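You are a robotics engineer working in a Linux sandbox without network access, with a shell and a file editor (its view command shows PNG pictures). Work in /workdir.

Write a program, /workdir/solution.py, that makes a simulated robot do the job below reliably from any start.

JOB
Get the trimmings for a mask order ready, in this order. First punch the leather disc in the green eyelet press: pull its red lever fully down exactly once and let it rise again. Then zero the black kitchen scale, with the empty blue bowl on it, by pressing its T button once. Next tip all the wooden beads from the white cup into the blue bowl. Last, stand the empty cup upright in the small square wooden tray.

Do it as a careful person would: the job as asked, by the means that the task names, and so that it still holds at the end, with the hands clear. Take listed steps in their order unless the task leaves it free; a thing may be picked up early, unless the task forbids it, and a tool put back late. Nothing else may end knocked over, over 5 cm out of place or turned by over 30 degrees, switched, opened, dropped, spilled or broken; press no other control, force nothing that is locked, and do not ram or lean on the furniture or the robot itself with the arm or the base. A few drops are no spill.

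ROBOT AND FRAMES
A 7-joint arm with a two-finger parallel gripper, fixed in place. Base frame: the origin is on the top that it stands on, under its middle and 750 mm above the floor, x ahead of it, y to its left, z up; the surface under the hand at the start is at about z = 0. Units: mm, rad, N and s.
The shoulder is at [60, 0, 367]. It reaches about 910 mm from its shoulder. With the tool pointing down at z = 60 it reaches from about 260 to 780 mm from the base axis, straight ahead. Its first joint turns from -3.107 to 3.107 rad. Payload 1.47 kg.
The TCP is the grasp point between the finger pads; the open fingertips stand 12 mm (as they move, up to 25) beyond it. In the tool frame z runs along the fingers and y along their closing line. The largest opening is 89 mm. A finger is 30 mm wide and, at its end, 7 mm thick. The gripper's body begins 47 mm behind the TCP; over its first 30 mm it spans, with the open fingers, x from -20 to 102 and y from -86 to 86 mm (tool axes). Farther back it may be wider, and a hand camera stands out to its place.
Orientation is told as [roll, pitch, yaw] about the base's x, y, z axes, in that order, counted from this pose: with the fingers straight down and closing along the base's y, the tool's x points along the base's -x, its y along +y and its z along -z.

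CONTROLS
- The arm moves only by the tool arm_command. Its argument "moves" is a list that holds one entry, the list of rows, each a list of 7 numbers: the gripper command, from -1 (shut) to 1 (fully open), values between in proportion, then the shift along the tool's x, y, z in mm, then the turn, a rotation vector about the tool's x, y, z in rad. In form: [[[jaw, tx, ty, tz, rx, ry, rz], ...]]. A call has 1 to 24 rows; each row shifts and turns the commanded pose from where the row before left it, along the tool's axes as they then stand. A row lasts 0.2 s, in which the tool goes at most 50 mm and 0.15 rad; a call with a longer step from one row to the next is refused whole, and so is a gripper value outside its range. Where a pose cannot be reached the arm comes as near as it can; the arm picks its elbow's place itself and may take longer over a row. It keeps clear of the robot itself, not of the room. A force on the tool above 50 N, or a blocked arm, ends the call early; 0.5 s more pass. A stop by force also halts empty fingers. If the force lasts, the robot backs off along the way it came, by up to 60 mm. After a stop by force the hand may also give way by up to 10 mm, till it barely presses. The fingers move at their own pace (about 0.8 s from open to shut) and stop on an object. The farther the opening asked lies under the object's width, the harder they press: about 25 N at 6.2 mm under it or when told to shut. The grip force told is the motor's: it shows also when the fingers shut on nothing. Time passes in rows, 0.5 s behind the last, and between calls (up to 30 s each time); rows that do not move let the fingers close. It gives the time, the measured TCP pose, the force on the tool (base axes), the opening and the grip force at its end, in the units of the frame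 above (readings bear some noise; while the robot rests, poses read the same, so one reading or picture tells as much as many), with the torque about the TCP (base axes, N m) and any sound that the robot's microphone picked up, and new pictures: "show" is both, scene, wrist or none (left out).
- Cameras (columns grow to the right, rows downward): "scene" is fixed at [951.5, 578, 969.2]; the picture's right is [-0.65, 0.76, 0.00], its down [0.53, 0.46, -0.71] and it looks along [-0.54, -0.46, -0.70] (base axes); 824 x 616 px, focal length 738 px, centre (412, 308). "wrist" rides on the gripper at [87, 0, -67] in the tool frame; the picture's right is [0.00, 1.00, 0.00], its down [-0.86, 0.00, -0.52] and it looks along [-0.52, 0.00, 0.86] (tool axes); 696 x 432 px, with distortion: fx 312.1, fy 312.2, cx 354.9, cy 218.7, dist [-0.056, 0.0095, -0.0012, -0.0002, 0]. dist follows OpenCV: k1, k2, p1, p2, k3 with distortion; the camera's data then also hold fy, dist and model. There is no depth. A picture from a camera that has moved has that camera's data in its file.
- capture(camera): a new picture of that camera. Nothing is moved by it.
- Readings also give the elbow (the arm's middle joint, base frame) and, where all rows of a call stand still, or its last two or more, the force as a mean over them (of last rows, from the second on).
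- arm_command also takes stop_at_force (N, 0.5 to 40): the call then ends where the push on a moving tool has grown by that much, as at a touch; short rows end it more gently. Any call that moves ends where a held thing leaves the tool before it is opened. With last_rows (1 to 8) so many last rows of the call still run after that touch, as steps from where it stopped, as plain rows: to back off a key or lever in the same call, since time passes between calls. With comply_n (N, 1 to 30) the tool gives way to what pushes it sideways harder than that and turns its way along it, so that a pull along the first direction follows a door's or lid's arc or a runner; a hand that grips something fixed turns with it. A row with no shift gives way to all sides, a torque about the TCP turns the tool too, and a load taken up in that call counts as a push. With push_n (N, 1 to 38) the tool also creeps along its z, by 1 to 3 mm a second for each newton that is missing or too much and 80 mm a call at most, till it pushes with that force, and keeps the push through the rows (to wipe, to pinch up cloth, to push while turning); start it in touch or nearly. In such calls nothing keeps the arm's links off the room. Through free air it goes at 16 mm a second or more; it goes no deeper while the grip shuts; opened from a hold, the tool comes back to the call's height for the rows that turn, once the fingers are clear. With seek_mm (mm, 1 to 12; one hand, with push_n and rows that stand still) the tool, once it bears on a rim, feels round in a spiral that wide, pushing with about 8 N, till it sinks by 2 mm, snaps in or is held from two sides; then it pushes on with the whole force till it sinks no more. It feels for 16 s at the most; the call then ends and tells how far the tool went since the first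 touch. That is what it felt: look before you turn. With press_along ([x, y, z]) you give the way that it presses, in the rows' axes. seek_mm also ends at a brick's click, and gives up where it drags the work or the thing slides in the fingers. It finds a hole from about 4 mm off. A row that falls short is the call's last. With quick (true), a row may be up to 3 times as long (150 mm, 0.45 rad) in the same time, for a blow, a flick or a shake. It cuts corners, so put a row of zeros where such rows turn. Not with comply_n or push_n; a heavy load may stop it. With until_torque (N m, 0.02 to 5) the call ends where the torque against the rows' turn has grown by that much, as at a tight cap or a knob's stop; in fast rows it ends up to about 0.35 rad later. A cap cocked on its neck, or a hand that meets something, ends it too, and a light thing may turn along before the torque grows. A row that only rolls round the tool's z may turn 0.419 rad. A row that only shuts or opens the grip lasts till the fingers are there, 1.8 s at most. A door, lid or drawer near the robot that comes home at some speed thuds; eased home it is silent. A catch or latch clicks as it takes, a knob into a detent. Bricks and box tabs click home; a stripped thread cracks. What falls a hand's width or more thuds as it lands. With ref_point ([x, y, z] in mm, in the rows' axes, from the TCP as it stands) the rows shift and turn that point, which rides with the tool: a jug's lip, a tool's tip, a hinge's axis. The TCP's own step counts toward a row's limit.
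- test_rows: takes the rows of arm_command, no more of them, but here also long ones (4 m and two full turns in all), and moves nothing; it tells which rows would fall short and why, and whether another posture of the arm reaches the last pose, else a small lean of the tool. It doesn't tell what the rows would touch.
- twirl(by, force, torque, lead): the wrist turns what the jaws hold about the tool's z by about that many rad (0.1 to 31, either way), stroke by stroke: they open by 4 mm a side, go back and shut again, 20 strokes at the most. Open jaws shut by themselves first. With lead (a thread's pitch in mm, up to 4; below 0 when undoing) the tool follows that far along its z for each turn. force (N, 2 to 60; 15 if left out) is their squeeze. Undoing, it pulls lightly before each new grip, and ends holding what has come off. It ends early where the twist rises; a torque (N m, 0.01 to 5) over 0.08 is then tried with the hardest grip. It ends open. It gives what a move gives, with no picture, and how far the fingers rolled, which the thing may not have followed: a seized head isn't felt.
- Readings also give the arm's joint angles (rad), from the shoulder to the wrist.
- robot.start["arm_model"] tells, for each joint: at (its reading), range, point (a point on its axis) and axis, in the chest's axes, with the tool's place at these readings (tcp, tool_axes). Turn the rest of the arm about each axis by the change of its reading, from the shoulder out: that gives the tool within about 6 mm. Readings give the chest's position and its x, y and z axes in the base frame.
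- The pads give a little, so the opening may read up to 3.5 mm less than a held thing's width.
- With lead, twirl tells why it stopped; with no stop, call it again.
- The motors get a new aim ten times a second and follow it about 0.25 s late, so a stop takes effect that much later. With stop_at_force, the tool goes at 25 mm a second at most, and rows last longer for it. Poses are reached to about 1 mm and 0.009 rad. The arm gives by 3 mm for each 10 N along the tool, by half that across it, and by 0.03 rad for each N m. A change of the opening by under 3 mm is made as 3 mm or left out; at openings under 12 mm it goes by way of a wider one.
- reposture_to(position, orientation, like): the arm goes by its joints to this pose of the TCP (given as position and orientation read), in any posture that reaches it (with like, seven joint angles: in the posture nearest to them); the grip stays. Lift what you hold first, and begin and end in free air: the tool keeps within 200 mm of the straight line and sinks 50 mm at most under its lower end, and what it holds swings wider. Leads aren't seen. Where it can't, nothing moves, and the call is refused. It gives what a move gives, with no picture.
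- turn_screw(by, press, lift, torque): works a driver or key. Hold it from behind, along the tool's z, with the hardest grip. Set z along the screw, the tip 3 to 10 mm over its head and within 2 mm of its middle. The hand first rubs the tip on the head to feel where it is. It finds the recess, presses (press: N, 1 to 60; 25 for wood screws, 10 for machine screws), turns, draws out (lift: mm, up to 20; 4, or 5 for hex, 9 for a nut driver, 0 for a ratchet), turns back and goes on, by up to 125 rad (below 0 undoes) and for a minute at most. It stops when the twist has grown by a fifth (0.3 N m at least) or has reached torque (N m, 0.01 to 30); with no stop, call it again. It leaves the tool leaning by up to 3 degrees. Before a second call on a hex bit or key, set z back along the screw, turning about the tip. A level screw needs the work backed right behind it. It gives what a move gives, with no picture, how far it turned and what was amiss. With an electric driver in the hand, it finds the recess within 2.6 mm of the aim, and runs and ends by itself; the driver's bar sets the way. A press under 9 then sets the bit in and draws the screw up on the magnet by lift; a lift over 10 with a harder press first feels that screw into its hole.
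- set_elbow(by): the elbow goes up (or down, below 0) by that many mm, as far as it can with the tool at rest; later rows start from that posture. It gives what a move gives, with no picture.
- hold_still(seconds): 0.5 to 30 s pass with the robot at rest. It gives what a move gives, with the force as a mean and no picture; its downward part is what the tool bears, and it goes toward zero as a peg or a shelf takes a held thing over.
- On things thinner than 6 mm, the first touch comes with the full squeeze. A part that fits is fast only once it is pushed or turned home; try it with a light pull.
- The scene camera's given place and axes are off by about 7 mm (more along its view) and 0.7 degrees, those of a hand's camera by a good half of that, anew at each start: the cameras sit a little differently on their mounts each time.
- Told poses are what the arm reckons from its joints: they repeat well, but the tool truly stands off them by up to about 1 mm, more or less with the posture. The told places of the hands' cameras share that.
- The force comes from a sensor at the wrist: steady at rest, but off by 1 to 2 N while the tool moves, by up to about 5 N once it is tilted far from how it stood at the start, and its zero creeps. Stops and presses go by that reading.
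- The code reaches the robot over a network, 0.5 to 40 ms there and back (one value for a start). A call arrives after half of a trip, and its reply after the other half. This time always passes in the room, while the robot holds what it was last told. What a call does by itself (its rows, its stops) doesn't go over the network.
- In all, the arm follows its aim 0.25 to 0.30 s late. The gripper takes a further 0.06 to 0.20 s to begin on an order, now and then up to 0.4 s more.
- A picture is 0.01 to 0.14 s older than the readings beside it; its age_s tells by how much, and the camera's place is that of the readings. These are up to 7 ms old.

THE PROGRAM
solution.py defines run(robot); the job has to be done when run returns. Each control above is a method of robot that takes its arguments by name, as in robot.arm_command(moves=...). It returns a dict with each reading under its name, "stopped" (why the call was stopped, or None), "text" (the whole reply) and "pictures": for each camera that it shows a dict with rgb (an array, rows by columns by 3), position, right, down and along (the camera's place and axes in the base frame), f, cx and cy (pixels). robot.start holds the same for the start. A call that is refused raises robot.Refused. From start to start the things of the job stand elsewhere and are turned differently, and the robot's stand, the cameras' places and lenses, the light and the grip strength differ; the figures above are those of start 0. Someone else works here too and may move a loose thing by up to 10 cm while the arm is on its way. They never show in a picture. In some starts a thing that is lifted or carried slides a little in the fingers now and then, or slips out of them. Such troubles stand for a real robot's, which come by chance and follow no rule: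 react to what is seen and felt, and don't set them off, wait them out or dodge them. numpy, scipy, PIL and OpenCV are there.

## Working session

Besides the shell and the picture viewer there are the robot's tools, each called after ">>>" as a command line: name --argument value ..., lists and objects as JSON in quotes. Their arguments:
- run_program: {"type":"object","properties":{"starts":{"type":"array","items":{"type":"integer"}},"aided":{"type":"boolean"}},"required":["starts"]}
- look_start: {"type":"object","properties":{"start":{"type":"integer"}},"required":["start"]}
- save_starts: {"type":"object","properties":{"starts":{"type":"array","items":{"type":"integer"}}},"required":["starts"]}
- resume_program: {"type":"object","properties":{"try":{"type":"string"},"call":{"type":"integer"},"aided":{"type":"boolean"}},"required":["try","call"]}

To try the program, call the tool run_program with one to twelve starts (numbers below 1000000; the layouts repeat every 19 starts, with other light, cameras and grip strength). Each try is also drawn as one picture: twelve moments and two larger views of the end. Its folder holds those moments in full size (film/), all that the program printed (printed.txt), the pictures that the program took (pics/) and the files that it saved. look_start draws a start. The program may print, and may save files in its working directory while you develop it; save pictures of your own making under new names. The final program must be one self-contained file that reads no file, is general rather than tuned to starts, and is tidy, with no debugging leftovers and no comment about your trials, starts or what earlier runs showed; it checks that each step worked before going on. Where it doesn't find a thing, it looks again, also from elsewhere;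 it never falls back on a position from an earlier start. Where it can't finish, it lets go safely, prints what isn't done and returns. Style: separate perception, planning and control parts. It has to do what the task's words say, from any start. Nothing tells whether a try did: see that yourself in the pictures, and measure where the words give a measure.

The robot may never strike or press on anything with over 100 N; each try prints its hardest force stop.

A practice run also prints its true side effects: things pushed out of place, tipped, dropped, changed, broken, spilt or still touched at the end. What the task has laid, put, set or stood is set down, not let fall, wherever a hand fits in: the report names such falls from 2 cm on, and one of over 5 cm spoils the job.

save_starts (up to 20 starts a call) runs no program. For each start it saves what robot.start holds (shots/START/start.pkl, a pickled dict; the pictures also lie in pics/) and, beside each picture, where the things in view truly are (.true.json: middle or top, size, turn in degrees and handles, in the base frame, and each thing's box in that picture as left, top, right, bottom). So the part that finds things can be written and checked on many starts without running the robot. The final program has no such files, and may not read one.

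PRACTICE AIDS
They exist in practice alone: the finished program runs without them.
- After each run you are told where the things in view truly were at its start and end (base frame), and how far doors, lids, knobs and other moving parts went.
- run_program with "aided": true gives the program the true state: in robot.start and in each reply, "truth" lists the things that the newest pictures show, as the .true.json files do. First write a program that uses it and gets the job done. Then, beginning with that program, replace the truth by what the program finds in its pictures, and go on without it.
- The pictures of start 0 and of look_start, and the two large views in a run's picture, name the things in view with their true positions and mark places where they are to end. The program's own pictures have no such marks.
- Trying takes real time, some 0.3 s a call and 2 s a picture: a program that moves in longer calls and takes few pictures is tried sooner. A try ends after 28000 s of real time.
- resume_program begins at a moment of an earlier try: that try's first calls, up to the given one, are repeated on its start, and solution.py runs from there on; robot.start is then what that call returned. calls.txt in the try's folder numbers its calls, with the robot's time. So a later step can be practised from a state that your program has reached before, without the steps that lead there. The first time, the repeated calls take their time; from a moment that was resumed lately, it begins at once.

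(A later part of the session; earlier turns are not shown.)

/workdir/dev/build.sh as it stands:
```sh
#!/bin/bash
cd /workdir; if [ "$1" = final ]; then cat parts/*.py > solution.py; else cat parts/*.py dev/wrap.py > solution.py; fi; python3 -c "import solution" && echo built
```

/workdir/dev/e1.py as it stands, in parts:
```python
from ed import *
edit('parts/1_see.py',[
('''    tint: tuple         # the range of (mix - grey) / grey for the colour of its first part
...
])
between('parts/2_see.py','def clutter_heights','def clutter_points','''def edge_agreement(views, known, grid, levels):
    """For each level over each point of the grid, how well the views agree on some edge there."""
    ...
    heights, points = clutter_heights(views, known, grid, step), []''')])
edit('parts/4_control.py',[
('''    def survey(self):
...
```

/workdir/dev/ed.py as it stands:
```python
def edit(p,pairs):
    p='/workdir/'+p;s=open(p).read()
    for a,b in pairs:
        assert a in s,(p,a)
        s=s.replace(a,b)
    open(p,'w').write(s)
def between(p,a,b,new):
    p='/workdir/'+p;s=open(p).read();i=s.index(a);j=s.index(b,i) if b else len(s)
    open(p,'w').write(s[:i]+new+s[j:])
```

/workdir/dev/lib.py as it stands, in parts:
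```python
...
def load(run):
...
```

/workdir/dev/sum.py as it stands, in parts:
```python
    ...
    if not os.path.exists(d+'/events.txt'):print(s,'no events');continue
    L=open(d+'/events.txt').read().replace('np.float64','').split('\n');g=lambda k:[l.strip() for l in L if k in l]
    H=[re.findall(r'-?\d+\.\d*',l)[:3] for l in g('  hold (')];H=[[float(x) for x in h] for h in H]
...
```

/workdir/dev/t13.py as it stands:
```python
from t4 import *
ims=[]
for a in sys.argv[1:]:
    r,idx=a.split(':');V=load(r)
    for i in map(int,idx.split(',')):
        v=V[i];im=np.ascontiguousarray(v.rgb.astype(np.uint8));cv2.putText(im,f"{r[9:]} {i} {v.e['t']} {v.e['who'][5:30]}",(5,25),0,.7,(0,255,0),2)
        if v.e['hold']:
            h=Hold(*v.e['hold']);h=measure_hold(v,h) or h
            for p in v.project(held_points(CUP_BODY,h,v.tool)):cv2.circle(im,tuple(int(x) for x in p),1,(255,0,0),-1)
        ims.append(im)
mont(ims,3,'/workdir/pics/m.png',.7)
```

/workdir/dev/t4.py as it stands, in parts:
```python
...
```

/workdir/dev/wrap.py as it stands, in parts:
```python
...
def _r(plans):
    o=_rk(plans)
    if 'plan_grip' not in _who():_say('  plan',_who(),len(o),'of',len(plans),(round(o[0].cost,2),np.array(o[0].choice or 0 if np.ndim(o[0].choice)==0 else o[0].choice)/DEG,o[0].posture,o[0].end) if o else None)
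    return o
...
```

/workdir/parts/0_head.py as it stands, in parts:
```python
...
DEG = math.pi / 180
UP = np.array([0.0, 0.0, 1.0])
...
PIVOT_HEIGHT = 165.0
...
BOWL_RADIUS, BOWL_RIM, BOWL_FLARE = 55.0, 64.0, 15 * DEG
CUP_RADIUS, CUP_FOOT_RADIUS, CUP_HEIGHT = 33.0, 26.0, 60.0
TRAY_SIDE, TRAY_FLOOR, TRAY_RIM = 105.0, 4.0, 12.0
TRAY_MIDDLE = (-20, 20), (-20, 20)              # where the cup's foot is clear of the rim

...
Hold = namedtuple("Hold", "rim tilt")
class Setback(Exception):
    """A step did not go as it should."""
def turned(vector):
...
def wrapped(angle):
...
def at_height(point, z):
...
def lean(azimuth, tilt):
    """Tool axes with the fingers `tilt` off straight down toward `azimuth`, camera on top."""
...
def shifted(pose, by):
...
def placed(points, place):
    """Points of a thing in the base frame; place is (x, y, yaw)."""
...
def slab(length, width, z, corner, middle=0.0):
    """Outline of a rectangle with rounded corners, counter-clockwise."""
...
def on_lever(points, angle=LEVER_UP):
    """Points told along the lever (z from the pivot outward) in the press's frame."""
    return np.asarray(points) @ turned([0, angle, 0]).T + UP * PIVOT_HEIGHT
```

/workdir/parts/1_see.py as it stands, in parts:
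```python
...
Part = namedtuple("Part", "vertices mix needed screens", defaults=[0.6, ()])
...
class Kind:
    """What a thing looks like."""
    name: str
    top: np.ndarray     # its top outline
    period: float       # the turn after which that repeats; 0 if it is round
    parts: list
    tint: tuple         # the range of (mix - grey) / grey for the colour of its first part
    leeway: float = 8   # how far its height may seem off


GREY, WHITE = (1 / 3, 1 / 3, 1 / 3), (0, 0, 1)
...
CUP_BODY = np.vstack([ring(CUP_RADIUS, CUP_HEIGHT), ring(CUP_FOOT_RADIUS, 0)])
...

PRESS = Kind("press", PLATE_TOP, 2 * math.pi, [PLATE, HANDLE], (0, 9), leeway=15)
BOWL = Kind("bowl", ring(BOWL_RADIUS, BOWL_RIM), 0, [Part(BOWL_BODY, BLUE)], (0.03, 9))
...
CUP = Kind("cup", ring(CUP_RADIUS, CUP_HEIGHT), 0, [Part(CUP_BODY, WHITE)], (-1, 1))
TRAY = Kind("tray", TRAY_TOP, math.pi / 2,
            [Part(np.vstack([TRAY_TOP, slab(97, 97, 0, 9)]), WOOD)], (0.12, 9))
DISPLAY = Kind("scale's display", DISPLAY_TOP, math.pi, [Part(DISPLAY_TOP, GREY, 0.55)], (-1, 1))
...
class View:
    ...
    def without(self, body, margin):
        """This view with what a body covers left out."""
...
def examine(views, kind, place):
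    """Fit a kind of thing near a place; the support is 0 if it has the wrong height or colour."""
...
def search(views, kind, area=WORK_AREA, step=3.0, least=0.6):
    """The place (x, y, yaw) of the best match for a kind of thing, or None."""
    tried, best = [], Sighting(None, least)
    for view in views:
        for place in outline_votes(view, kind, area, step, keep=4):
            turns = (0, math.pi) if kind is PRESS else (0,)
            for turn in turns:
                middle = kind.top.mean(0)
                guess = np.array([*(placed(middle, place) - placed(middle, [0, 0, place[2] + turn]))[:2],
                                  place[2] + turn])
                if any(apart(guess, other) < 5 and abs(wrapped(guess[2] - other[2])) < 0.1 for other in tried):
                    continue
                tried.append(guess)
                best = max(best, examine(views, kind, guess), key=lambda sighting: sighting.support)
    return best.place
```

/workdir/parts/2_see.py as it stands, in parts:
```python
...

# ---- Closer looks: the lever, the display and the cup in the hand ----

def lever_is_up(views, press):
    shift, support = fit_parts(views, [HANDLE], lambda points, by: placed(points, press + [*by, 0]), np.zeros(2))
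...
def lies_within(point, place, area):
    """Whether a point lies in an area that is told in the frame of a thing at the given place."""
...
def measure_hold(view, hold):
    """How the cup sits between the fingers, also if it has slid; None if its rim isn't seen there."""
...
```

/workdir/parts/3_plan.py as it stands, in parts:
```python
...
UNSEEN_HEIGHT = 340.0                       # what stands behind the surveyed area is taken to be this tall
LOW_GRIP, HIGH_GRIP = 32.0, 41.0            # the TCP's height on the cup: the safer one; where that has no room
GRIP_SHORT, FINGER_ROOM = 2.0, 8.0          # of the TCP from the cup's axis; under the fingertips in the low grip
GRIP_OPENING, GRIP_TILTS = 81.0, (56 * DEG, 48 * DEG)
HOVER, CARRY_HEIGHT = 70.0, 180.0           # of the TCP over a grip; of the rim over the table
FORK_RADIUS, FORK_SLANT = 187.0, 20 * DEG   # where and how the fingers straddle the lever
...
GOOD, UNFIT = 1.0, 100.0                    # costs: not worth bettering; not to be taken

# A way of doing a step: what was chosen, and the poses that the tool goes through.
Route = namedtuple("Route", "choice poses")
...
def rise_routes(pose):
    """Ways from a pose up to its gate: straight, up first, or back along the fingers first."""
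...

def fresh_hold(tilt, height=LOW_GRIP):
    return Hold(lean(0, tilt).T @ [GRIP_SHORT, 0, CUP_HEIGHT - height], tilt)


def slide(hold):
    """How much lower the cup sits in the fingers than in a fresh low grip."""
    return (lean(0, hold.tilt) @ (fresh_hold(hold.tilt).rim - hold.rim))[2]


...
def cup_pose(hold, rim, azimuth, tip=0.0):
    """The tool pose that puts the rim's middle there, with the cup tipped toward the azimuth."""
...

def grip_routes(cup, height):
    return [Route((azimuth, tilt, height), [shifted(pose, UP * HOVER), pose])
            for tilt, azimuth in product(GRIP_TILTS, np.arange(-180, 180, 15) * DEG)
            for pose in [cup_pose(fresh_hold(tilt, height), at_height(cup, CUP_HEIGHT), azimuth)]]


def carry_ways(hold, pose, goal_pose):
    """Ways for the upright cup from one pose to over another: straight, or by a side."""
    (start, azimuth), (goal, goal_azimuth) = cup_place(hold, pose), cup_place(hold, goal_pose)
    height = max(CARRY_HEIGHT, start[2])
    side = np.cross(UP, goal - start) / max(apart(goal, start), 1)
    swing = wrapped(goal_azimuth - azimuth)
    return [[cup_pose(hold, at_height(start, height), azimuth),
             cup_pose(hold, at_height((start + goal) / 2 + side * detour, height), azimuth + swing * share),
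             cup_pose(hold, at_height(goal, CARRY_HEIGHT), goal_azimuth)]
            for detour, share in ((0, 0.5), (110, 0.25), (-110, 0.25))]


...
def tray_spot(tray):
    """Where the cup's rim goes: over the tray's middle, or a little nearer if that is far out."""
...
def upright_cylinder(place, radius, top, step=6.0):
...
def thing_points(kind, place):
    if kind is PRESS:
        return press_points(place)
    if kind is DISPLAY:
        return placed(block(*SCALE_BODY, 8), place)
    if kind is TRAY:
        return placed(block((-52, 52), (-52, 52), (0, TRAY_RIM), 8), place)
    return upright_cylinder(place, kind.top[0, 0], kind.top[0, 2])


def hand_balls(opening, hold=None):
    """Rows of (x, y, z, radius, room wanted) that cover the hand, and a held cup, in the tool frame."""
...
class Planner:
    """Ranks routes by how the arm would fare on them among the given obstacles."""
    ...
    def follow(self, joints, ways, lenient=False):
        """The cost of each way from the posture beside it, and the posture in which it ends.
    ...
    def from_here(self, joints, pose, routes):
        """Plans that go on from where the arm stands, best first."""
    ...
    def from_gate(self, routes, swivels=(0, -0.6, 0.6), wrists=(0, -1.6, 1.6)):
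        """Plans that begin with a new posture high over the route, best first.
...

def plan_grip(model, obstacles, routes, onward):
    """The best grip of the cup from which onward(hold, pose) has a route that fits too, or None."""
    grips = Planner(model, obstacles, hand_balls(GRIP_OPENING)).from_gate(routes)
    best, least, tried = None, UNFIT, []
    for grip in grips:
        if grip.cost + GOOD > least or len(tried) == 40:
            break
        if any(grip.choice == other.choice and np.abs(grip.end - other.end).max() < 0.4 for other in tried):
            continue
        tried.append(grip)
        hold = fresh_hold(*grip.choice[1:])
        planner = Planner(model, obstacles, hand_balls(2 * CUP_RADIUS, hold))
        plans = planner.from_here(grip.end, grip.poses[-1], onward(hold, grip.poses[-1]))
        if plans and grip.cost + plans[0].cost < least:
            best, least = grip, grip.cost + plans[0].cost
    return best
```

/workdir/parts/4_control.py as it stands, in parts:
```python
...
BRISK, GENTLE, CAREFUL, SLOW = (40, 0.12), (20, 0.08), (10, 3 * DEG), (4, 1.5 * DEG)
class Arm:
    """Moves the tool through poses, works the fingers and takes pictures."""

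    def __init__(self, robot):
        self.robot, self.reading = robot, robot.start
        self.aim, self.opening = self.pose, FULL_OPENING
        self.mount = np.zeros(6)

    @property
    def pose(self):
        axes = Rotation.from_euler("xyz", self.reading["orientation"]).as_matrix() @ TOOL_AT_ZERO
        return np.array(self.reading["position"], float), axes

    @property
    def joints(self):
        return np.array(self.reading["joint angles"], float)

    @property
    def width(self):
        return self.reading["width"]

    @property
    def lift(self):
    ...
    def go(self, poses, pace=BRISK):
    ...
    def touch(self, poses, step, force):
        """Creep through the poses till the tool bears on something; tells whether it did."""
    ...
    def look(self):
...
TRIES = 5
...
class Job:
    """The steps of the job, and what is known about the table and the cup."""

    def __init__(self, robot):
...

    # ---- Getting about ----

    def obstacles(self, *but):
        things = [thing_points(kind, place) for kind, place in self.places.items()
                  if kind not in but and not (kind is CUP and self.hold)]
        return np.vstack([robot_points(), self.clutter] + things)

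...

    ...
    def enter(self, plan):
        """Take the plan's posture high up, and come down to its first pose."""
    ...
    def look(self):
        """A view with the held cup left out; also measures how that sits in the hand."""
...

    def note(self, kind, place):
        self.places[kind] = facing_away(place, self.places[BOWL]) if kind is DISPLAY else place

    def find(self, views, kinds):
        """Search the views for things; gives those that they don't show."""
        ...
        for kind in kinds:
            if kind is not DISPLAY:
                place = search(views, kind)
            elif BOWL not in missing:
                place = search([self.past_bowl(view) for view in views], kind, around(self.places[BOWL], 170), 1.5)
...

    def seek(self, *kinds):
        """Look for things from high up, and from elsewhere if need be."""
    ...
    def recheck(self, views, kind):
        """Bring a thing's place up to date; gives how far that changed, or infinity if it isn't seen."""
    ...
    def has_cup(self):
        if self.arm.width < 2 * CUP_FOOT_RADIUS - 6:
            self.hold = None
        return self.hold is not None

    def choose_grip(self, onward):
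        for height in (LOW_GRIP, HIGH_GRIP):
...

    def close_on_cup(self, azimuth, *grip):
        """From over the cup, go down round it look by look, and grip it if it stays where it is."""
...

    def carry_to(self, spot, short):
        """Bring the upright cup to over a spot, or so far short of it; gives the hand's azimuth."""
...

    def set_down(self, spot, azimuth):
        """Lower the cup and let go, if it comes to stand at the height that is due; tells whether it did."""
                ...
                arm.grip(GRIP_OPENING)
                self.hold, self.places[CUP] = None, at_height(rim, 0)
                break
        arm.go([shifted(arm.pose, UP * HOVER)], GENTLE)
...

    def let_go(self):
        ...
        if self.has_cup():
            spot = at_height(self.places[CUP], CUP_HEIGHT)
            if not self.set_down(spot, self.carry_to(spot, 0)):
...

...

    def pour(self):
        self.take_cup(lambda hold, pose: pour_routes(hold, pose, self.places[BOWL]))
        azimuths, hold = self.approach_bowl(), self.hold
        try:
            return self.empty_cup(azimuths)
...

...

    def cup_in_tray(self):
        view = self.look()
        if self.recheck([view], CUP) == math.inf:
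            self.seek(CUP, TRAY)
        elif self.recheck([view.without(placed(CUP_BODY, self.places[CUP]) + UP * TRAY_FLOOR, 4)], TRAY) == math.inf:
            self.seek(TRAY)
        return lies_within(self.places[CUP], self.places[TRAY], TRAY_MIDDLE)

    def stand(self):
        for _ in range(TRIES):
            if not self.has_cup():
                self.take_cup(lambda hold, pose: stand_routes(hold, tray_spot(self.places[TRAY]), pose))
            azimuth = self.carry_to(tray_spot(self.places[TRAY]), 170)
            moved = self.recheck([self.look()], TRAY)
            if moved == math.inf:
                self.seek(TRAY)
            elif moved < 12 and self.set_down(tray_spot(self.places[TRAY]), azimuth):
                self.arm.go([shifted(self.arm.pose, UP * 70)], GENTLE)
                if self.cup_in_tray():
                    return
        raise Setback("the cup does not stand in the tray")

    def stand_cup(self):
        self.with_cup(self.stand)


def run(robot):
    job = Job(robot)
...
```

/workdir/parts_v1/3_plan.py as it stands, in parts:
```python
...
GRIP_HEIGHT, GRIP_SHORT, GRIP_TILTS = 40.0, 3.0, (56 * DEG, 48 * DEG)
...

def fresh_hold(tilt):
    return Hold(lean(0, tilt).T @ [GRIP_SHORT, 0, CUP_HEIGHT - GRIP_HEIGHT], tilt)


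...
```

>>> run_program --starts '[400,401,402,403,404,405,411,416]'

```text
start 400: the program ran to its end; ended at 213 s after 127 calls; force stops 0; side effects: none; picture: runs/025_start400/film.png
truly, at the start (base frame, mm): press lever middle [500.0, 254.0, 224.0], turned to -0.0 degrees (shut 0.0, open 65.0); kitchen scale tare button middle [585.0, -206.0, 19.0], slid to -0.0 (shut 0.0, open 2.0); bead cup middle [376.0, 144.0, 30.0], turned 159.0 degrees; sorting bowl middle [530.0, -102.0, 41.0], turned 0.0 degrees; wooden tray top [618.0, -364.0, 4.0], turned -114.0 degrees
truly, at the end (base frame, mm): press lever middle [500.0, 254.0, 224.0], turned to -0.0 degrees (shut 0.0, open 65.0); kitchen scale tare button middle [585.0, -206.0, 19.0], slid to -0.0 (shut 0.0, open 2.0); bead cup middle [621.0, -358.0, 34.0], turned 156.0 degrees; sorting bowl middle [530.0, -102.0, 41.0], turned 0.0 degrees; wooden tray top [618.0, -364.0, 4.0], turned -114.0 degrees
truly, parts that move: press lever turns from 0 (shut) to 65 (open) degrees: -0 at the start, -0 to 65 on the way, -0 at the end; kitchen scale tare button slides from 0 (shut) to 2 (open) mm: -0 at the start, -0 to 1.5 on the way, -0 at the end; press ram slides from 0 (shut) to 24 (open) mm: -0 at the start, -0 to 23.5 on the way, -0 at the end; roll of sticky tape turns from 0 (shut) to 360 (open) degrees: 0 at the start, 0 to 0 on the way, 0 at the end; zero key slides from 0 (shut) to 2 (open) mm: -0 at the start, -0 to -0 on the way, -0 at the end; count key slides from 0 (shut) to 2 (open) mm: -0 at the start, -0 to -0 on the way, -0 at the end

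start 401: the program ran to its end; ended at 360 s after 190 calls; force stops 0; side effects: none; picture: runs/025_start401/film.png
truly, at the start (base frame, mm): press lever middle [386.0, 392.0, 224.0], turned to -0.0 degrees (shut 0.0, open 65.0); kitchen scale tare button middle [771.0, 126.0, 19.0], slid to -0.0 (shut 0.0, open 2.0); bead cup middle [350.0, 227.0, 30.0], turned -84.0 degrees; sorting bowl middle [659.0, 161.0, 41.0], turned 45.0 degrees; wooden tray top [827.0, -40.0, 4.0], turned 46.0 degrees
truly, at the end (base frame, mm): press lever middle [386.0, 392.0, 224.0], turned to -0.0 degrees (shut 0.0, open 65.0); kitchen scale tare button middle [771.0, 126.0, 19.0], slid to -0.0 (shut 0.0, open 2.0); bead cup middle [828.0, -41.0, 34.0], turned -140.0 degrees; sorting bowl middle [659.0, 161.0, 41.0], turned 45.0 degrees; wooden tray top [827.0, -40.0, 4.0], turned 46.0 degrees
truly, parts that move: press lever turns from 0 (shut) to 65 (open) degrees: -0 at the start, -0 to 65 on the way, -0 at the end; kitchen scale tare button slides from 0 (shut) to 2 (open) mm: -0 at the start, -0 to 1.3 on the way, -0 at the end; press ram slides from 0 (shut) to 24 (open) mm: -0 at the start, -0 to 23.5 on the way, -0 at the end; roll of sticky tape turns from 0 (shut) to 360 (open) degrees: 0 at the start, 0 to 0 on the way, 0 at the end; zero key slides from 0 (shut) to 2 (open) mm: -0 at the start, -0 to -0 on the way, -0 at the end; count key slides from 0 (shut) to 2 (open) mm: -0 at the start, -0 to -0 on the way, -0 at the end
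Trying again: stopped in row 21: the held thing left the tool; the commanded pose is now the measured one.

start 402: the program ran to its end; ended at 246 s after 131 calls; force stops 0; side effects: none; picture: runs/025_start402/film.png
truly, at the start (base frame, mm): press lever middle [500.0, 254.0, 224.0], turned to -0.0 degrees (shut 0.0, open 65.0); kitchen scale tare button middle [585.0, -206.0, 19.0], slid to -0.0 (shut 0.0, open 2.0); bead cup middle [551.0, 107.0, 30.0], turned -65.0 degrees; sorting bowl middle [530.0, -102.0, 41.0], turned 0.0 degrees; wooden tray top [610.0, -428.0, 4.0], turned 152.0 degrees
truly, at the end (base frame, mm): press lever middle [500.0, 254.0, 224.0], turned to -0.0 degrees (shut 0.0, open 65.0); kitchen scale tare button middle [585.0, -206.0, 19.0], slid to -0.0 (shut 0.0, open 2.0); bead cup middle [607.0, -427.0, 34.0], turned -118.0 degrees; sorting bowl middle [530.0, -102.0, 41.0], turned 0.0 degrees; wooden tray top [610.0, -428.0, 4.0], turned 152.0 degrees
truly, parts that move: press lever turns from 0 (shut) to 65 (open) degrees: -0 at the start, -0 to 65 on the way, -0 at the end; kitchen scale tare button slides from 0 (shut) to 2 (open) mm: -0 at the start, -0 to 1.5 on the way, -0 at the end; press ram slides from 0 (shut) to 24 (open) mm: -0 at the start, -0 to 23.5 on the way, -0 at the end; roll of sticky tape turns from 0 (shut) to 360 (open) degrees: 0 at the start, 0 to 0 on the way, 0 at the end; zero key slides from 0 (shut) to 2 (open) mm: -0 at the start, -0 to -0 on the way, -0 at the end; count key slides from 0 (shut) to 2 (open) mm: -0 at the start, -0 to -0 on the way, -0 at the end

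start 403: the program ran to its end; ended at 431 s after 252 calls; force stops 0; side effects: bead cup tipped; picture: runs/025_start403/film.png
truly, at the start (base frame, mm): press lever middle [421.0, 357.0, 224.0], turned to -0.0 degrees (shut 0.0, open 65.0); kitchen scale tare button middle [807.0, 91.0, 19.0], slid to -0.0 (shut 0.0, open 2.0); bead cup middle [535.0, 210.0, 30.0], turned -175.0 degrees; sorting bowl middle [694.0, 126.0, 41.0], turned 45.0 degrees; wooden tray top [795.0, -316.0, 4.0], turned 62.0 degrees
truly, at the end (base frame, mm): press lever middle [421.0, 357.0, 224.0], turned to -0.0 degrees (shut 0.0, open 65.0); kitchen scale tare button middle [807.0, 91.0, 19.0], slid to -0.0 (shut 0.0, open 2.0); bead cup middle [661.0, -265.0, 29.0], turned 90.0 degrees; sorting bowl middle [694.0, 126.0, 41.0], turned 45.0 degrees; wooden tray top [795.0, -316.0, 4.0], turned 62.0 degrees
truly, parts that move: press lever turns from 0 (shut) to 65 (open) degrees: -0 at the start, -0 to 65 on the way, -0 at the end; kitchen scale tare button slides from 0 (shut) to 2 (open) mm: -0 at the start, -0 to 1.4 on the way, -0 at the end; press ram slides from 0 (shut) to 24 (open) mm: -0 at the start, -0 to 23.5 on the way, -0 at the end; roll of sticky tape turns from 0 (shut) to 360 (open) degrees: 0 at the start, 0 to 0 on the way, 0 at the end; zero key slides from 0 (shut) to 2 (open) mm: -0 at the start, -0 to -0 on the way, -0 at the end; count key slides from 0 (shut) to 2 (open) mm: -0 at the start, -0 to -0 on the way, -0 at the end
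Trying again: forced.
Trying again: stopped in row 22: the held thing left the tool; the commanded pose is now the measured one.
Stopped: found no cup. Not done: stand the cup in the tray.

start 404: the program ran to its end; ended at 310 s after 166 calls; force stops 0; side effects: none; picture: runs/025_start404/film.png
truly, at the start (base frame, mm): press lever middle [386.0, 392.0, 224.0], turned to -0.0 degrees (shut 0.0, open 65.0); kitchen scale tare button middle [771.0, 126.0, 19.0], slid to -0.0 (shut 0.0, open 2.0); bead cup middle [373.0, 242.0, 30.0], turned -121.0 degrees; sorting bowl middle [659.0, 161.0, 41.0], turned 45.0 degrees; wooden tray top [839.0, 13.0, 4.0], turned 85.0 degrees
truly, at the end (base frame, mm): press lever middle [386.0, 392.0, 224.0], turned to -0.0 degrees (shut 0.0, open 65.0); kitchen scale tare button middle [771.0, 126.0, 19.0], slid to -0.0 (shut 0.0, open 2.0); bead cup middle [838.0, 14.0, 34.0], turned 100.0 degrees; sorting bowl middle [659.0, 161.0, 41.0], turned 45.0 degrees; wooden tray top [839.0, 13.0, 4.0], turned 85.0 degrees
truly, parts that move: press lever turns from 0 (shut) to 65 (open) degrees: -0 at the start, -0 to 65 on the way, -0 at the end; kitchen scale tare button slides from 0 (shut) to 2 (open) mm: -0 at the start, -0 to 1.4 on the way, -0 at the end; press ram slides from 0 (shut) to 24 (open) mm: -0 at the start, -0 to 23.5 on the way, -0 at the end; roll of sticky tape turns from 0 (shut) to 360 (open) degrees: 0 at the start, 0 to 0 on the way, 0 at the end; zero key slides from 0 (shut) to 2 (open) mm: -0 at the start, -0 to -0 on the way, -0 at the end; count key slides from 0 (shut) to 2 (open) mm: -0 at the start, -0 to -0 on the way, -0 at the end
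Trying again: forced.

start 405: the program ran to its end; ended at 252 s after 144 calls; force stops 0; side effects: none; picture: runs/025_start405/film.png
truly, at the start (base frame, mm): press lever middle [421.0, 357.0, 224.0], turned to -0.0 degrees (shut 0.0, open 65.0); kitchen scale tare button middle [807.0, 91.0, 19.0], slid to -0.0 (shut 0.0, open 2.0); bead cup middle [316.0, 260.0, 30.0], turned -150.0 degrees; sorting bowl middle [694.0, 126.0, 41.0], turned 45.0 degrees; wooden tray top [899.0, -25.0, 4.0], turned -54.0 degrees
truly, at the end (base frame, mm): press lever middle [421.0, 357.0, 224.0], turned to -0.0 degrees (shut 0.0, open 65.0); kitchen scale tare button middle [807.0, 91.0, 19.0], slid to -0.0 (shut 0.0, open 2.0); bead cup middle [887.0, -28.0, 34.0], turned 58.0 degrees; sorting bowl middle [694.0, 126.0, 41.0], turned 45.0 degrees; wooden tray top [899.0, -25.0, 4.0], turned -54.0 degrees
truly, parts that move: press lever turns from 0 (shut) to 65 (open) degrees: -0 at the start, -0 to 65 on the way, -0 at the end; kitchen scale tare button slides from 0 (shut) to 2 (open) mm: -0 at the start, -0 to 1.4 on the way, -0 at the end; press ram slides from 0 (shut) to 24 (open) mm: -0 at the start, -0 to 23.5 on the way, -0 at the end; roll of sticky tape turns from 0 (shut) to 360 (open) degrees: 0 at the start, 0 to 0 on the way, 0 at the end; zero key slides from 0 (shut) to 2 (open) mm: -0 at the start, -0 to -0 on the way, -0 at the end; count key slides from 0 (shut) to 2 (open) mm: -0 at the start, -0 to -0 on the way, -0 at the end

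start 411: the program ran to its end; ended at 456 s after 263 calls; force stops 0; side effects: none; picture: runs/025_start411/film.png
truly, at the start (base frame, mm): press lever middle [500.0, 254.0, 224.0], turned to -0.0 degrees (shut 0.0, open 65.0); kitchen scale tare button middle [585.0, -206.0, 19.0], slid to -0.0 (shut 0.0, open 2.0); bead cup middle [456.0, 146.0, 30.0], turned -26.0 degrees; sorting bowl middle [530.0, -102.0, 41.0], turned 0.0 degrees; wooden tray top [344.0, -400.0, 4.0], turned 153.0 degrees
truly, at the end (base frame, mm): press lever middle [500.0, 254.0, 224.0], turned to -0.0 degrees (shut 0.0, open 65.0); kitchen scale tare button middle [585.0, -206.0, 19.0], slid to -0.0 (shut 0.0, open 2.0); bead cup middle [344.0, -398.0, 34.0], turned 169.0 degrees; sorting bowl middle [530.0, -102.0, 41.0], turned 0.0 degrees; wooden tray top [344.0, -400.0, 4.0], turned 153.0 degrees
truly, parts that move: press lever turns from 0 (shut) to 65 (open) degrees: -0 at the start, -0 to 65 on the way, -0 at the end; kitchen scale tare button slides from 0 (shut) to 2 (open) mm: -0 at the start, -0 to 1.5 on the way, -0 at the end; press ram slides from 0 (shut) to 24 (open) mm: -0 at the start, -0 to 23.5 on the way, -0 at the end; roll of sticky tape turns from 0 (shut) to 360 (open) degrees: 0 at the start, 0 to 0 on the way, 0 at the end; zero key slides from 0 (shut) to 2 (open) mm: -0 at the start, -0 to -0 on the way, -0 at the end; count key slides from 0 (shut) to 2 (open) mm: -0 at the start, -0 to -0 on the way, -0 at the end
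Trying again: forced.
Trying again: it found no way there; nothing moved.

start 416: the program ran to its end; ended at 323 s after 196 calls; force stops 0; side effects: none; picture: runs/025_start416/film.png
truly, at the start (base frame, mm): press lever middle [500.0, 254.0, 224.0], turned to -0.0 degrees (shut 0.0, open 65.0); kitchen scale tare button middle [585.0, -206.0, 19.0], slid to -0.0 (shut 0.0, open 2.0); bead cup middle [421.0, 280.0, 30.0], turned 90.0 degrees; sorting bowl middle [530.0, -102.0, 41.0], turned 0.0 degrees; wooden tray top [385.0, -400.0, 4.0], turned 171.0 degrees
truly, at the end (base frame, mm): press lever middle [500.0, 254.0, 224.0], turned to -0.0 degrees (shut 0.0, open 65.0); kitchen scale tare button middle [585.0, -206.0, 19.0], slid to -0.0 (shut 0.0, open 2.0); bead cup middle [387.0, -394.0, 34.0], turned -28.0 degrees; sorting bowl middle [530.0, -102.0, 41.0], turned 0.0 degrees; wooden tray top [385.0, -400.0, 4.0], turned 171.0 degrees
truly, parts that move: press lever turns from 0 (shut) to 65 (open) degrees: -0 at the start, -0 to 65 on the way, -0 at the end; kitchen scale tare button slides from 0 (shut) to 2 (open) mm: -0 at the start, -0 to 1.5 on the way, -0 at the end; press ram slides from 0 (shut) to 24 (open) mm: -0 at the start, -0 to 23.5 on the way, -0 at the end; roll of sticky tape turns from 0 (shut) to 360 (open) degrees: 0 at the start, 0 to 0 on the way, 0 at the end; zero key slides from 0 (shut) to 2 (open) mm: -0 at the start, -0 to -0 on the way, -0 at the end; count key slides from 0 (shut) to 2 (open) mm: -0 at the start, -0 to -0 on the way, -0 at the end
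Trying again: forced.
```

```bash
cd /workdir; for s in 401 403; do echo == $s; sed -n '/MODE/,$p' runs/025_start$s/events.txt | grep -E "MODE|hold|SETBACK|STOP|grip plan|beads|FALS|move" | sed -E 's/<with_cup.*(tip_beads|stand_cup)//; s/ q \[[^]]*\]//; s/np.float64//g' | cut -c1-170 | grep -B14 -A3 "left the tool; the commanded pose is now the measured one" | head -24;  grep MODE runs/025_start$s/events.txt; done; grep MODE runs/025*/events.txt
```

```text
== 401
  hold (array([-1.57,  0.29, 20.2 ]), 48.0)
  move go<tip<empty_cup<pour t 234.9 p [688.8 154.8 112.1] F [-0.9, 0.1, -0.4] w 63.3   
  view 30 look<look<tip<empty_cup<pour
  hold (array([-2.18,  0.45, 21.02]), 48.0)
  move go<tip<empty_cup<pour t 239.2 p [671.4 159.1 125. ] F [-0.9, 0.1, -1.0] w 63.3   
  view 31 look<look<tip<empty_cup<pour
  hold (array([-2.32,  0.67, 20.88]), 48.0)
  move go<tip<empty_cup<pour t 247.5 p [706.3 150.8 148.5] F [0.5, -0.5, -0.3] w 63.3   
  view 32 look<look<tip<empty_cup<pour
  hold (array([-2.5 ,  0.12, 20.96]), 48.0)
  beads False
  move go<pour t 253.2 p [666.2 121.2 150.1] F [0.3, 0.5, -0.8] w 63.3   
FALSIFY tray [-10.83 -90.25   0.  ]
  move go<carry_to<stand t 258.0 p [ 709.  -243.3  158.9] F [-0.1, 0.5, -0.3] w 0.7  STOP stopped in row 21: the held thing left the tool; the commanded pose is now the m
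SETBACK stopped in row 21: the held thing left the tool; the commanded pose is now the measured one
  move go<rise<let_go t 262.6 p [ 583.6 -248.4  500.5] F [0.0, 0.0, -0.8] w 88.8   
  grip plan ((0.3), array([  60.  ,   56.  , 2349.13]), array([-0.8 ,  0.32,  0.22,  1.43,  0.91,  1.53, -1.74]), array([-0.65,  1.34,  0.21,  0.97,  0.88,  1.12, -2.16])
  move go<enter<take_cup<stand t 333.3 p [ 720.9 -189.2  111.9] F [-0.1, 0.5, 0.0] w 80.7   
MODE 1
== 403
  hold (array([ 0.92, -0.75, 27.64]), 56.0)
  move go<tip<empty_cup<pour t 305.2 p [718.3  98.4 114.5] F [-0.1, -0.2, -0.4] w 61.9   
  view 44 look<look<tip<empty_cup<pour
  hold (array([ 1.5 , -0.44, 28.51]), 56.0)
  move go<tip<empty_cup<pour t 310.0 p [704.4 114.3 122.9] F [-0.1, -0.4, -0.3] w 60.8   
  view 45 look<look<tip<empty_cup<pour
  hold (array([ 2.24, -0.76, 33.41]), 56.0)
  move go<tip<empty_cup<pour t 318.6 p [734.   80.2 143. ] F [-0.4, 0.6, 0.2] w 59.3   
  view 46 look<look<tip<empty_cup<pour
  hold (array([ 5.03, -0.61, 37.04]), 56.0)
  beads False
  move go<pour t 323.3 p [698.3  82.6 141.6] F [0.1, -0.1, 0.5] w 59.3   
FALSIFY tray [ 1.97 78.22  0.  ]
  move go<carry_to<stand t 328.7 p [ 621.7 -271.1  141.2] F [-0.4, -0.6, 0.6] w 23.9  STOP stopped in row 22: the held thing left the tool; the commanded pose is now the 
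SETBACK stopped in row 22: the held thing left the tool; the commanded pose is now the measured one
  move go<rise<let_go t 333.7 p [ 582.2 -250.7  501. ] F [-0.5, -0.3, 0.5] w 88.7   
SETBACK found no cup
MODE 2
runs/025_start400/events.txt:MODE 1
runs/025_start401/events.txt:MODE 1
runs/025_start402/events.txt:MODE 1
runs/025_start403/events.txt:MODE 2
runs/025_start404/events.txt:MODE 2
runs/025_start405/events.txt:MODE 1
runs/025_start411/events.txt:MODE 2
runs/025_start416/events.txt:MODE 2
```

```bash
cd /workdir; dev/build.sh; sed -n '/MODE/,$p' runs/025_start411/events.txt | sed -E 's/<with_cup.*(tip_beads|stand_cup)//; s/np.float64//g' | grep -B7 -A2 "found no way" | cut -c1-260; cd dev; python3 t13.py 025_start403:46,47,48,49,50,51
```

```text
built
  repost dt 2.4 p [ 511.  -318.8  499.7] q [-0.56 -0.01 -0.13  1.68  0.22  1.13 -0.16] dq 0.56
  repost dt 2.4 p [ 362.2 -409.5  499.7] q [ 0.5   0.36 -1.55  1.54  0.02  1.45 -0.29] dq 0.04
  repost dt 1.6 p [ 377.2 -304.8  500.3] q [ 1.    0.72 -2.13  1.84  0.42  1.45 -0.47] dq 0.01
  repost dt 1.3 p [ 349.8 -157.6  500. ] q [ 1.48  0.97 -2.56  2.16  0.65  1.63 -0.64] dq 0.02
  view 46 look<look<look_around<seek<stand
  hold (array([ 0.97,  0.07, 26.21]), 56.0)
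  repost dt 1.4 p [ 337.9 -194.1  500.1] q [ 1.14  0.52 -2.2   1.73  0.4   1.97 -0.5 ] dq 0.02
SETBACK it found no way there; nothing moved
  repost dt 0.0 p [ 337.9 -194.1  500.1] q [ 1.14  0.52 -2.2   1.73  0.4   1.97 -0.5 ] dq 0.89
  plan from_here<from_here<carry_to<let_go 6 of 72 ((2.79), (140.04049661305882), None, array([ 2.54, -1.19, -2.4 ,  1.69, -0.08,  1.24, -2.34]))
```

>>> run_program --starts '[401,403]'

```text
start 401: the program ran to its end; ended at 200 s after 105 calls; force stops 0; side effects: none; picture: runs/026_start401/film.png
truly, at the start (base frame, mm): press lever middle [386.0, 392.0, 224.0], turned to -0.0 degrees (shut 0.0, open 65.0); kitchen scale tare button middle [771.0, 126.0, 19.0], slid to -0.0 (shut 0.0, open 2.0); bead cup middle [350.0, 227.0, 30.0], turned -84.0 degrees; sorting bowl middle [659.0, 161.0, 41.0], turned 45.0 degrees; wooden tray top [827.0, -40.0, 4.0], turned 46.0 degrees
truly, at the end (base frame, mm): press lever middle [386.0, 392.0, 224.0], turned to -0.0 degrees (shut 0.0, open 65.0); kitchen scale tare button middle [771.0, 126.0, 19.0], slid to -0.0 (shut 0.0, open 2.0); bead cup middle [827.0, -36.0, 34.0], turned -177.0 degrees; sorting bowl middle [659.0, 161.0, 41.0], turned 45.0 degrees; wooden tray top [827.0, -40.0, 4.0], turned 46.0 degrees
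truly, parts that move: press lever turns from 0 (shut) to 65 (open) degrees: -0 at the start, -0 to 65 on the way, -0 at the end; kitchen scale tare button slides from 0 (shut) to 2 (open) mm: -0 at the start, -0 to 1.4 on the way, -0 at the end; press ram slides from 0 (shut) to 24 (open) mm: -0 at the start, -0 to 23.5 on the way, -0 at the end; roll of sticky tape turns from 0 (shut) to 360 (open) degrees: 0 at the start, 0 to 0 on the way, 0 at the end; zero key slides from 0 (shut) to 2 (open) mm: -0 at the start, -0 to -0 on the way, -0 at the end; count key slides from 0 (shut) to 2 (open) mm: -0 at the start, -0 to -0 on the way, -0 at the end

start 403: the program ran to its end; ended at 184 s after 104 calls; force stops 0; side effects: none; picture: runs/026_start403/film.png
truly, at the start (base frame, mm): press lever middle [421.0, 357.0, 224.0], turned to -0.0 degrees (shut 0.0, open 65.0); kitchen scale tare button middle [807.0, 91.0, 19.0], slid to -0.0 (shut 0.0, open 2.0); bead cup middle [535.0, 210.0, 30.0], turned -175.0 degrees; sorting bowl middle [694.0, 126.0, 41.0], turned 45.0 degrees; wooden tray top [795.0, -316.0, 4.0], turned 62.0 degrees
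truly, at the end (base frame, mm): press lever middle [421.0, 357.0, 224.0], turned to -0.0 degrees (shut 0.0, open 65.0); kitchen scale tare button middle [807.0, 91.0, 19.0], slid to -0.0 (shut 0.0, open 2.0); bead cup middle [781.0, -315.0, 34.0], turned 81.0 degrees; sorting bowl middle [694.0, 126.0, 41.0], turned 45.0 degrees; wooden tray top [795.0, -316.0, 4.0], turned 62.0 degrees
truly, parts that move: press lever turns from 0 (shut) to 65 (open) degrees: -0 at the start, -0 to 65 on the way, -0 at the end; kitchen scale tare button slides from 0 (shut) to 2 (open) mm: -0 at the start, -0 to 1.4 on the way, -0 at the end; press ram slides from 0 (shut) to 24 (open) mm: -0 at the start, -0 to 23.5 on the way, -0 at the end; roll of sticky tape turns from 0 (shut) to 360 (open) degrees: 0 at the start, 0 to 0 on the way, 0 at the end; zero key slides from 0 (shut) to 2 (open) mm: -0 at the start, -0 to -0 on the way, -0 at the end; count key slides from 0 (shut) to 2 (open) mm: -0 at the start, -0 to -0 on the way, -0 at the end
```

View /workdir/pics/m.png

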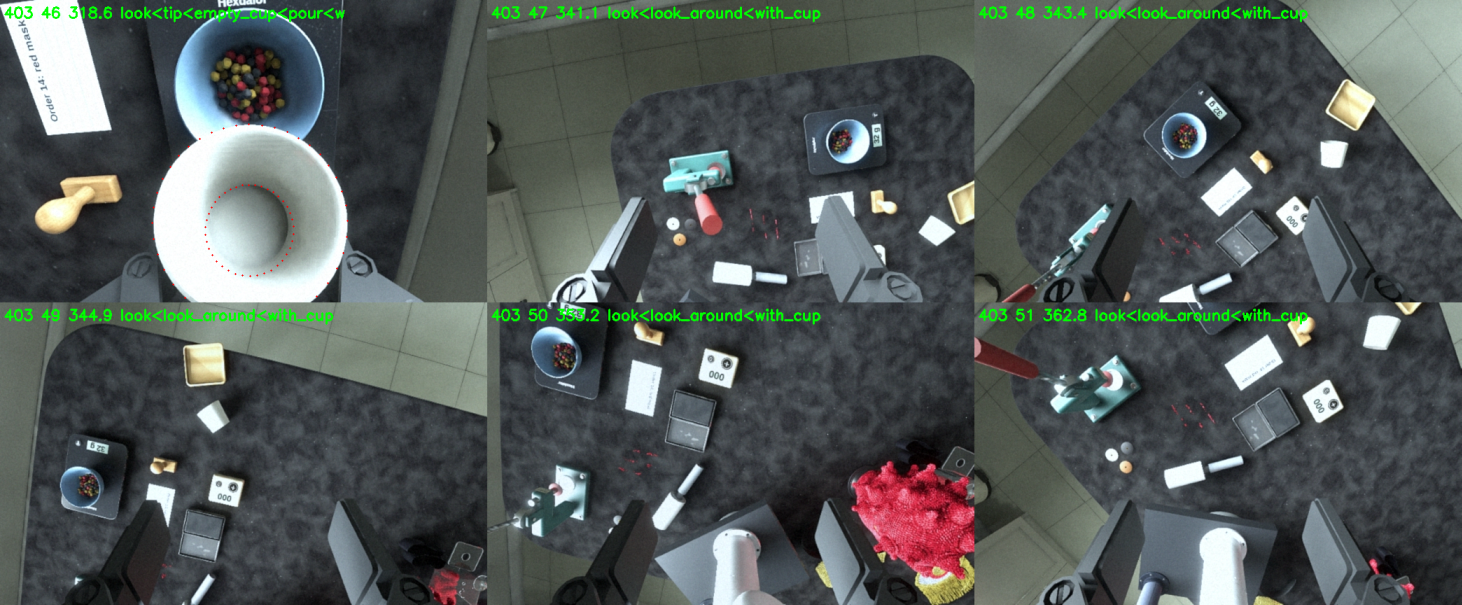

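```bash
cd /workdir/dev; cp -r ../parts ../parts_v26; python3 - <<'E'
from ed import *
edit('parts/0_head.py',[
('''CUP_RADIUS, CUP_FOOT_RADIUS, CUP_HEIGHT = 33.0, 26.0, 60.0
''','''CUP_RADIUS, CUP_FOOT_RADIUS, CUP_HEIGHT = 33.0, 26.0, 60.0
LYING_TIP, LYING_HEIGHT = 83.3 * DEG, 29.3      # of the cup on its side: its axis, and its middle
'''),
('''    return np.asarray(points) @ turned([0, angle, 0]).T + UP * PIVOT_HEIGHT
''','''    return np.asarray(points) @ turned([0, angle, 0]).T + UP * PIVOT_HEIGHT


def on_its_side(points):
    """Points of the cup when it lies with its mouth toward x."""
    return (points - UP * CUP_HEIGHT / 2) @ turned([0, LYING_TIP, 0]).T + UP * LYING_HEIGHT
'''),
])
edit('parts/1_see.py',[
('''    leeway: float = 8   # how far its height may seem off
''','''    leeway: float = 8   # how far its height may seem off
    guesses: int = 1    # at how many evenly spread turns the top outline looks much the same
'''),
('(0, 9), leeway=15)','(0, 9), leeway=15, guesses=2)'),
('''TRAY = Kind(''','''LYING_CUP = Kind("cup", slab(CUP_HEIGHT, CUP_RADIUS + CUP_FOOT_RADIUS, LYING_HEIGHT, 3), math.pi / 2,
                 [Part(on_its_side(CUP_BODY), WHITE)], CUP.tint, guesses=4)
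TRAY = Kind('''),
('''            turns = (0, math.pi) if kind is PRESS else (0,)
            for turn in turns:
''','''            for turn in np.arange(kind.guesses) * 2 * math.pi / kind.guesses:
'''),
])
edit('parts/2_see.py',[
('''

# ---- Closer looks''','''

def find_cup(views):
    """Whether the cup stands or lies, as its kind, and its place or None."""
    place = search(views, CUP)
    support = 0 if place is None else examine(views, CUP, place).support
    lying = search(views, LYING_CUP, least=max(support, 0.75)) if support < 0.85 else None
    return (CUP, place) if lying is None else (LYING_CUP, lying)


# ---- Closer looks'''),
])
edit('parts/3_plan.py',[
('''LOW_GRIP, HIGH_GRIP = 32.0, 41.0            # the TCP's height on the cup: the safer one; where that has no room
GRIP_SHORT, FINGER_ROOM = 2.0, 8.0          # of the TCP from the cup's axis; under the fingertips in the low grip
GRIP_OPENING, GRIP_TILTS = 81.0, (56 * DEG, 48 * DEG)
''','''GRIP_HEIGHT, GRIP_SHORT = 32.0, 2.0         # of the TCP: over the cup's foot; short of its axis
FINGER_ROOM = 8.0                           # under the fingertips in that grip
GRIP_OPENING = 81.0
'''),
('''# A way of doing a step''','''# A way of taking the cup: the hand's azimuth, the tilt of the hold, and how much higher than usual.
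Grip = namedtuple("Grip", "azimuth tilt rise")
# A way of doing a step'''),
('''def fresh_hold(tilt, height=LOW_GRIP):
    return Hold(lean(0, tilt).T @ [GRIP_SHORT, 0, CUP_HEIGHT - height], tilt)
''','''def fresh_hold(tilt):
    return Hold(lean(0, tilt).T @ [GRIP_SHORT, 0, CUP_HEIGHT - GRIP_HEIGHT], tilt)
'''),
('than in a fresh low grip','than in a fresh hold'),
('''    return upright_cylinder(place, kind.top[0, 0], kind.top[0, 2])''','''    vertices = kind.parts[0].vertices
    return upright_cylinder(place, np.hypot(*vertices.T[:2]).max(), vertices[:, 2].max())'''),
])
between('parts/3_plan.py','def grip_routes','def carry_ways','''def grip_pose(kind, place, grip):
    """The pose for a grip of the standing or lying cup, and the hold that comes of it."""
    if kind is CUP:
        rim, azimuth, tip = at_height(place, CUP_HEIGHT), grip.azimuth, 0
    else:
        rim, azimuth, tip = placed(on_its_side(UP * CUP_HEIGHT), place), place[2], LYING_TIP
    pose = shifted(cup_pose(fresh_hold(grip.tilt), rim, azimuth, tip), UP * grip.rise)
    return pose, Hold((rim - pose[0]) @ pose[1], grip.tilt)


def grip_routes(kind, place, rise):
    tilts, azimuths = ((56, 48), np.arange(-180, 180, 15) * DEG) if kind is CUP else ((64, 56, 48), place[2:])
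    grips = [Grip(azimuth, tilt * DEG, rise) for tilt, azimuth in product(tilts, azimuths)]
    return [Route(grip, [shifted(pose, UP * HOVER), pose])
            for grip in grips for pose, _ in [grip_pose(kind, place, grip)]]


''')
between('parts/3_plan.py','def plan_grip',None,'''def plan_grip(model, obstacles, kind, place, onward):
    """The best grip of the cup from which onward(hold, pose) has a route that fits too.

    A higher grip holds less safely, and is for where the usual one has no room.
    """
    best, least, tried = None, UNFIT, []
    for rise in (0, 9):
        for plan in Planner(model, obstacles, hand_balls(GRIP_OPENING)).from_gate(grip_routes(kind, place, rise)):
            if plan.cost + GOOD > least or len(tried) == 60:
                break
            if any(plan.choice == other.choice and np.abs(plan.end - other.end).max() < 0.4 for other in tried):
                continue
            tried.append(plan)
            pose, hold = grip_pose(kind, place, plan.choice)
            planner = Planner(model, obstacles, hand_balls(2 * CUP_RADIUS, hold))
            sequels = planner.from_here(plan.end, pose, onward(hold, pose))
            if sequels and plan.cost + sequels[0].cost < least:
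                best, least = plan, plan.cost + sequels[0].cost
        if best is not None:
            return best
    raise Setback("no clear way to the cup")
''')
between('parts/4_control.py','    def choose_grip','    def carry_to','''    def close_on_cup(self, grip):
        """From over the cup, go down round it look by look, and grip it if it stays where it is."""
        arm = self.arm
        for height, allowed in ((HOVER, 8), (45, 5)):
            moved = self.recheck([self.look()], self.cup)
            if moved > allowed:
                return moved
            pose, hold = grip_pose(self.cup, self.places[self.cup], grip)
            arm.go([shifted(pose, UP * height), shifted(pose, UP * 45)], GENTLE)
        if not arm.touch([pose], 5, 8):
            seen = measure_hold(arm.look(), hold)
            if seen is not None and np.linalg.norm(seen.rim - hold.rim) < 8:
                arm.grip(0)
                self.hold = seen
        if not self.has_cup():
            arm.grip(GRIP_OPENING)
            arm.go([shifted(pose, UP * HOVER)], GENTLE)
            return self.recheck([self.look()], self.cup)
        return 0

    def take_cup(self, onward):
        """Grip the cup so that one of the routes from onward(hold, pose) can follow."""
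        for _ in range(TRIES):
            plan = plan_grip(self.model, self.obstacles(self.cup), self.cup, self.places[self.cup], onward)
            self.rise()
            self.arm.grip(GRIP_OPENING)
            self.enter(plan)
            moved = self.close_on_cup(plan.choice)
            if self.has_cup():
                return
            if moved == math.inf:
                self.seek(CUP)
        raise Setback("the cup could not be taken")

''')
edit('parts/4_control.py',[
('''    # ---- Getting about ----
''','''    @property
    def cup(self):
        """The kind under which the cup's place is known."""
        return LYING_CUP if LYING_CUP in self.places else CUP

    # ---- Getting about ----
'''),
('not (kind is CUP and self.hold)]','not (kind is self.cup and self.hold)]'),
('''    def note(self, kind, place):
''','''    def note(self, kind, place):
        if kind in (CUP, LYING_CUP):
            self.places.pop(self.cup, None)
'''),
('''            if kind is not DISPLAY:
                place = search(views, kind)
''','''            if kind is CUP:
                kind, place = find_cup(views)
            elif kind is not DISPLAY:
                place = search(views, kind)
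'''),
('''                self.hold, self.places[CUP] = None, at_height(rim, 0)
''','''                self.hold = None
                self.note(CUP, at_height(rim, 0))
'''),
('spot = at_height(self.places[CUP], CUP_HEIGHT)','spot = at_height(self.places[self.cup], CUP_HEIGHT)'),
('''    def pour(self):
''','''    def pour(self):
        if self.cup is LYING_CUP:
            print("The cup has fallen over: beads may be spilt.")
'''),
])
between('parts/4_control.py','    def cup_in_tray','    def stand_cup','''    def cup_in_tray(self):
        return not self.has_cup() and self.cup is CUP and lies_within(self.places[CUP], self.places[TRAY], TRAY_MIDDLE)

    def review_tray(self):
        """Draw back from the cup, and see where it and the tray are now."""
        self.arm.go([shifted(self.arm.pose, UP * 70)], GENTLE)
        view = self.look()
        if self.recheck([view], CUP) == math.inf:
            self.seek(CUP, TRAY)
        elif self.recheck([view.without(placed(CUP_BODY, self.places[CUP]) + UP * TRAY_FLOOR, 4)], TRAY) == math.inf:
            self.seek(TRAY)

    def stand(self):
        for _ in range(TRIES):
            if self.cup_in_tray():
                return
            if not self.has_cup():
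                self.take_cup(lambda hold, pose: rise_routes(pose))
            azimuth = self.carry_to(tray_spot(self.places[TRAY]), 170)
            moved = self.recheck([self.look()], TRAY)
            if moved == math.inf:
                self.seek(TRAY)
            elif moved < 12 and self.set_down(tray_spot(self.places[TRAY]), azimuth):
                self.review_tray()
        raise Setback("the cup does not stand in the tray")

''')
E
sed -i "s/np.array(o\[0\].choice or 0 if np.ndim(o\[0\].choice)==0 else o\[0\].choice)/np.array(o[0].choice or 0 if np.ndim(o[0].choice)==0 else o[0].choice)/" wrap.py
./build.sh; awk 'length>120' ../parts/*.py
cat > t51.py <<'E'
from t4 import *
import lib
def top(views,kind):
    got=[];ex=lib.examine
    def e(*a):
        s=ex(*a);got.append(s);return s
    lib.examine=e;t=time.process_time();search(views,kind);lib.examine=ex
    got.sort(key=lambda s:-s.support);return [(np.round(s.place[:2]).tolist(),round(wrapped(s.place[2])/DEG),round(float(s.support),2)) for s in got[:4]],round(time.process_time()-t,1)
if __name__=='__main__':
    V=load('025_start403');print(len(V))
    for vs in (V[47:57],V[57:63],V[63:67],V[:7]):print(top(vs,LYING_CUP),top(vs,CUP)[0][:2])
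E
python3 t51.py
```

```text
built
67
([([661.0, -264.0], 2, 0.98), ([661.0, -264.0], 1, 0.98), ([661.0, -264.0], 1, 0.98), ([661.0, -264.0], 1, 0.98)], 11.3) [([659.0, -250.0], 1, 0.39), ([657.0, -267.0], 49, 0.37)]
([([661.0, -264.0], 1, 0.99), ([661.0, -264.0], 1, 0.99), ([661.0, -264.0], 1, 0.99), ([664.0, -263.0], -173, 0.62)], 4.8) [([659.0, -252.0], 1, 0.43), ([659.0, -249.0], -24, 0.42)]
([([661.0, -264.0], 2, 0.99), ([661.0, -264.0], 2, 0.99), ([661.0, -264.0], 2, 0.99), ([661.0, -264.0], 2, 0.99)], 2.6) [([660.0, -259.0], 0, 0.42), ([660.0, -261.0], -4, 0.39)]
([([227.0, 118.0], 121, 0.58), ([226.0, 118.0], 121, 0.57), ([215.0, 155.0], 107, 0.56), ([210.0, 153.0], 121, 0.53)], 6.6) [([535.0, 211.0], 0, 1.0), ([535.0, 211.0], 2, 0.99)]
```

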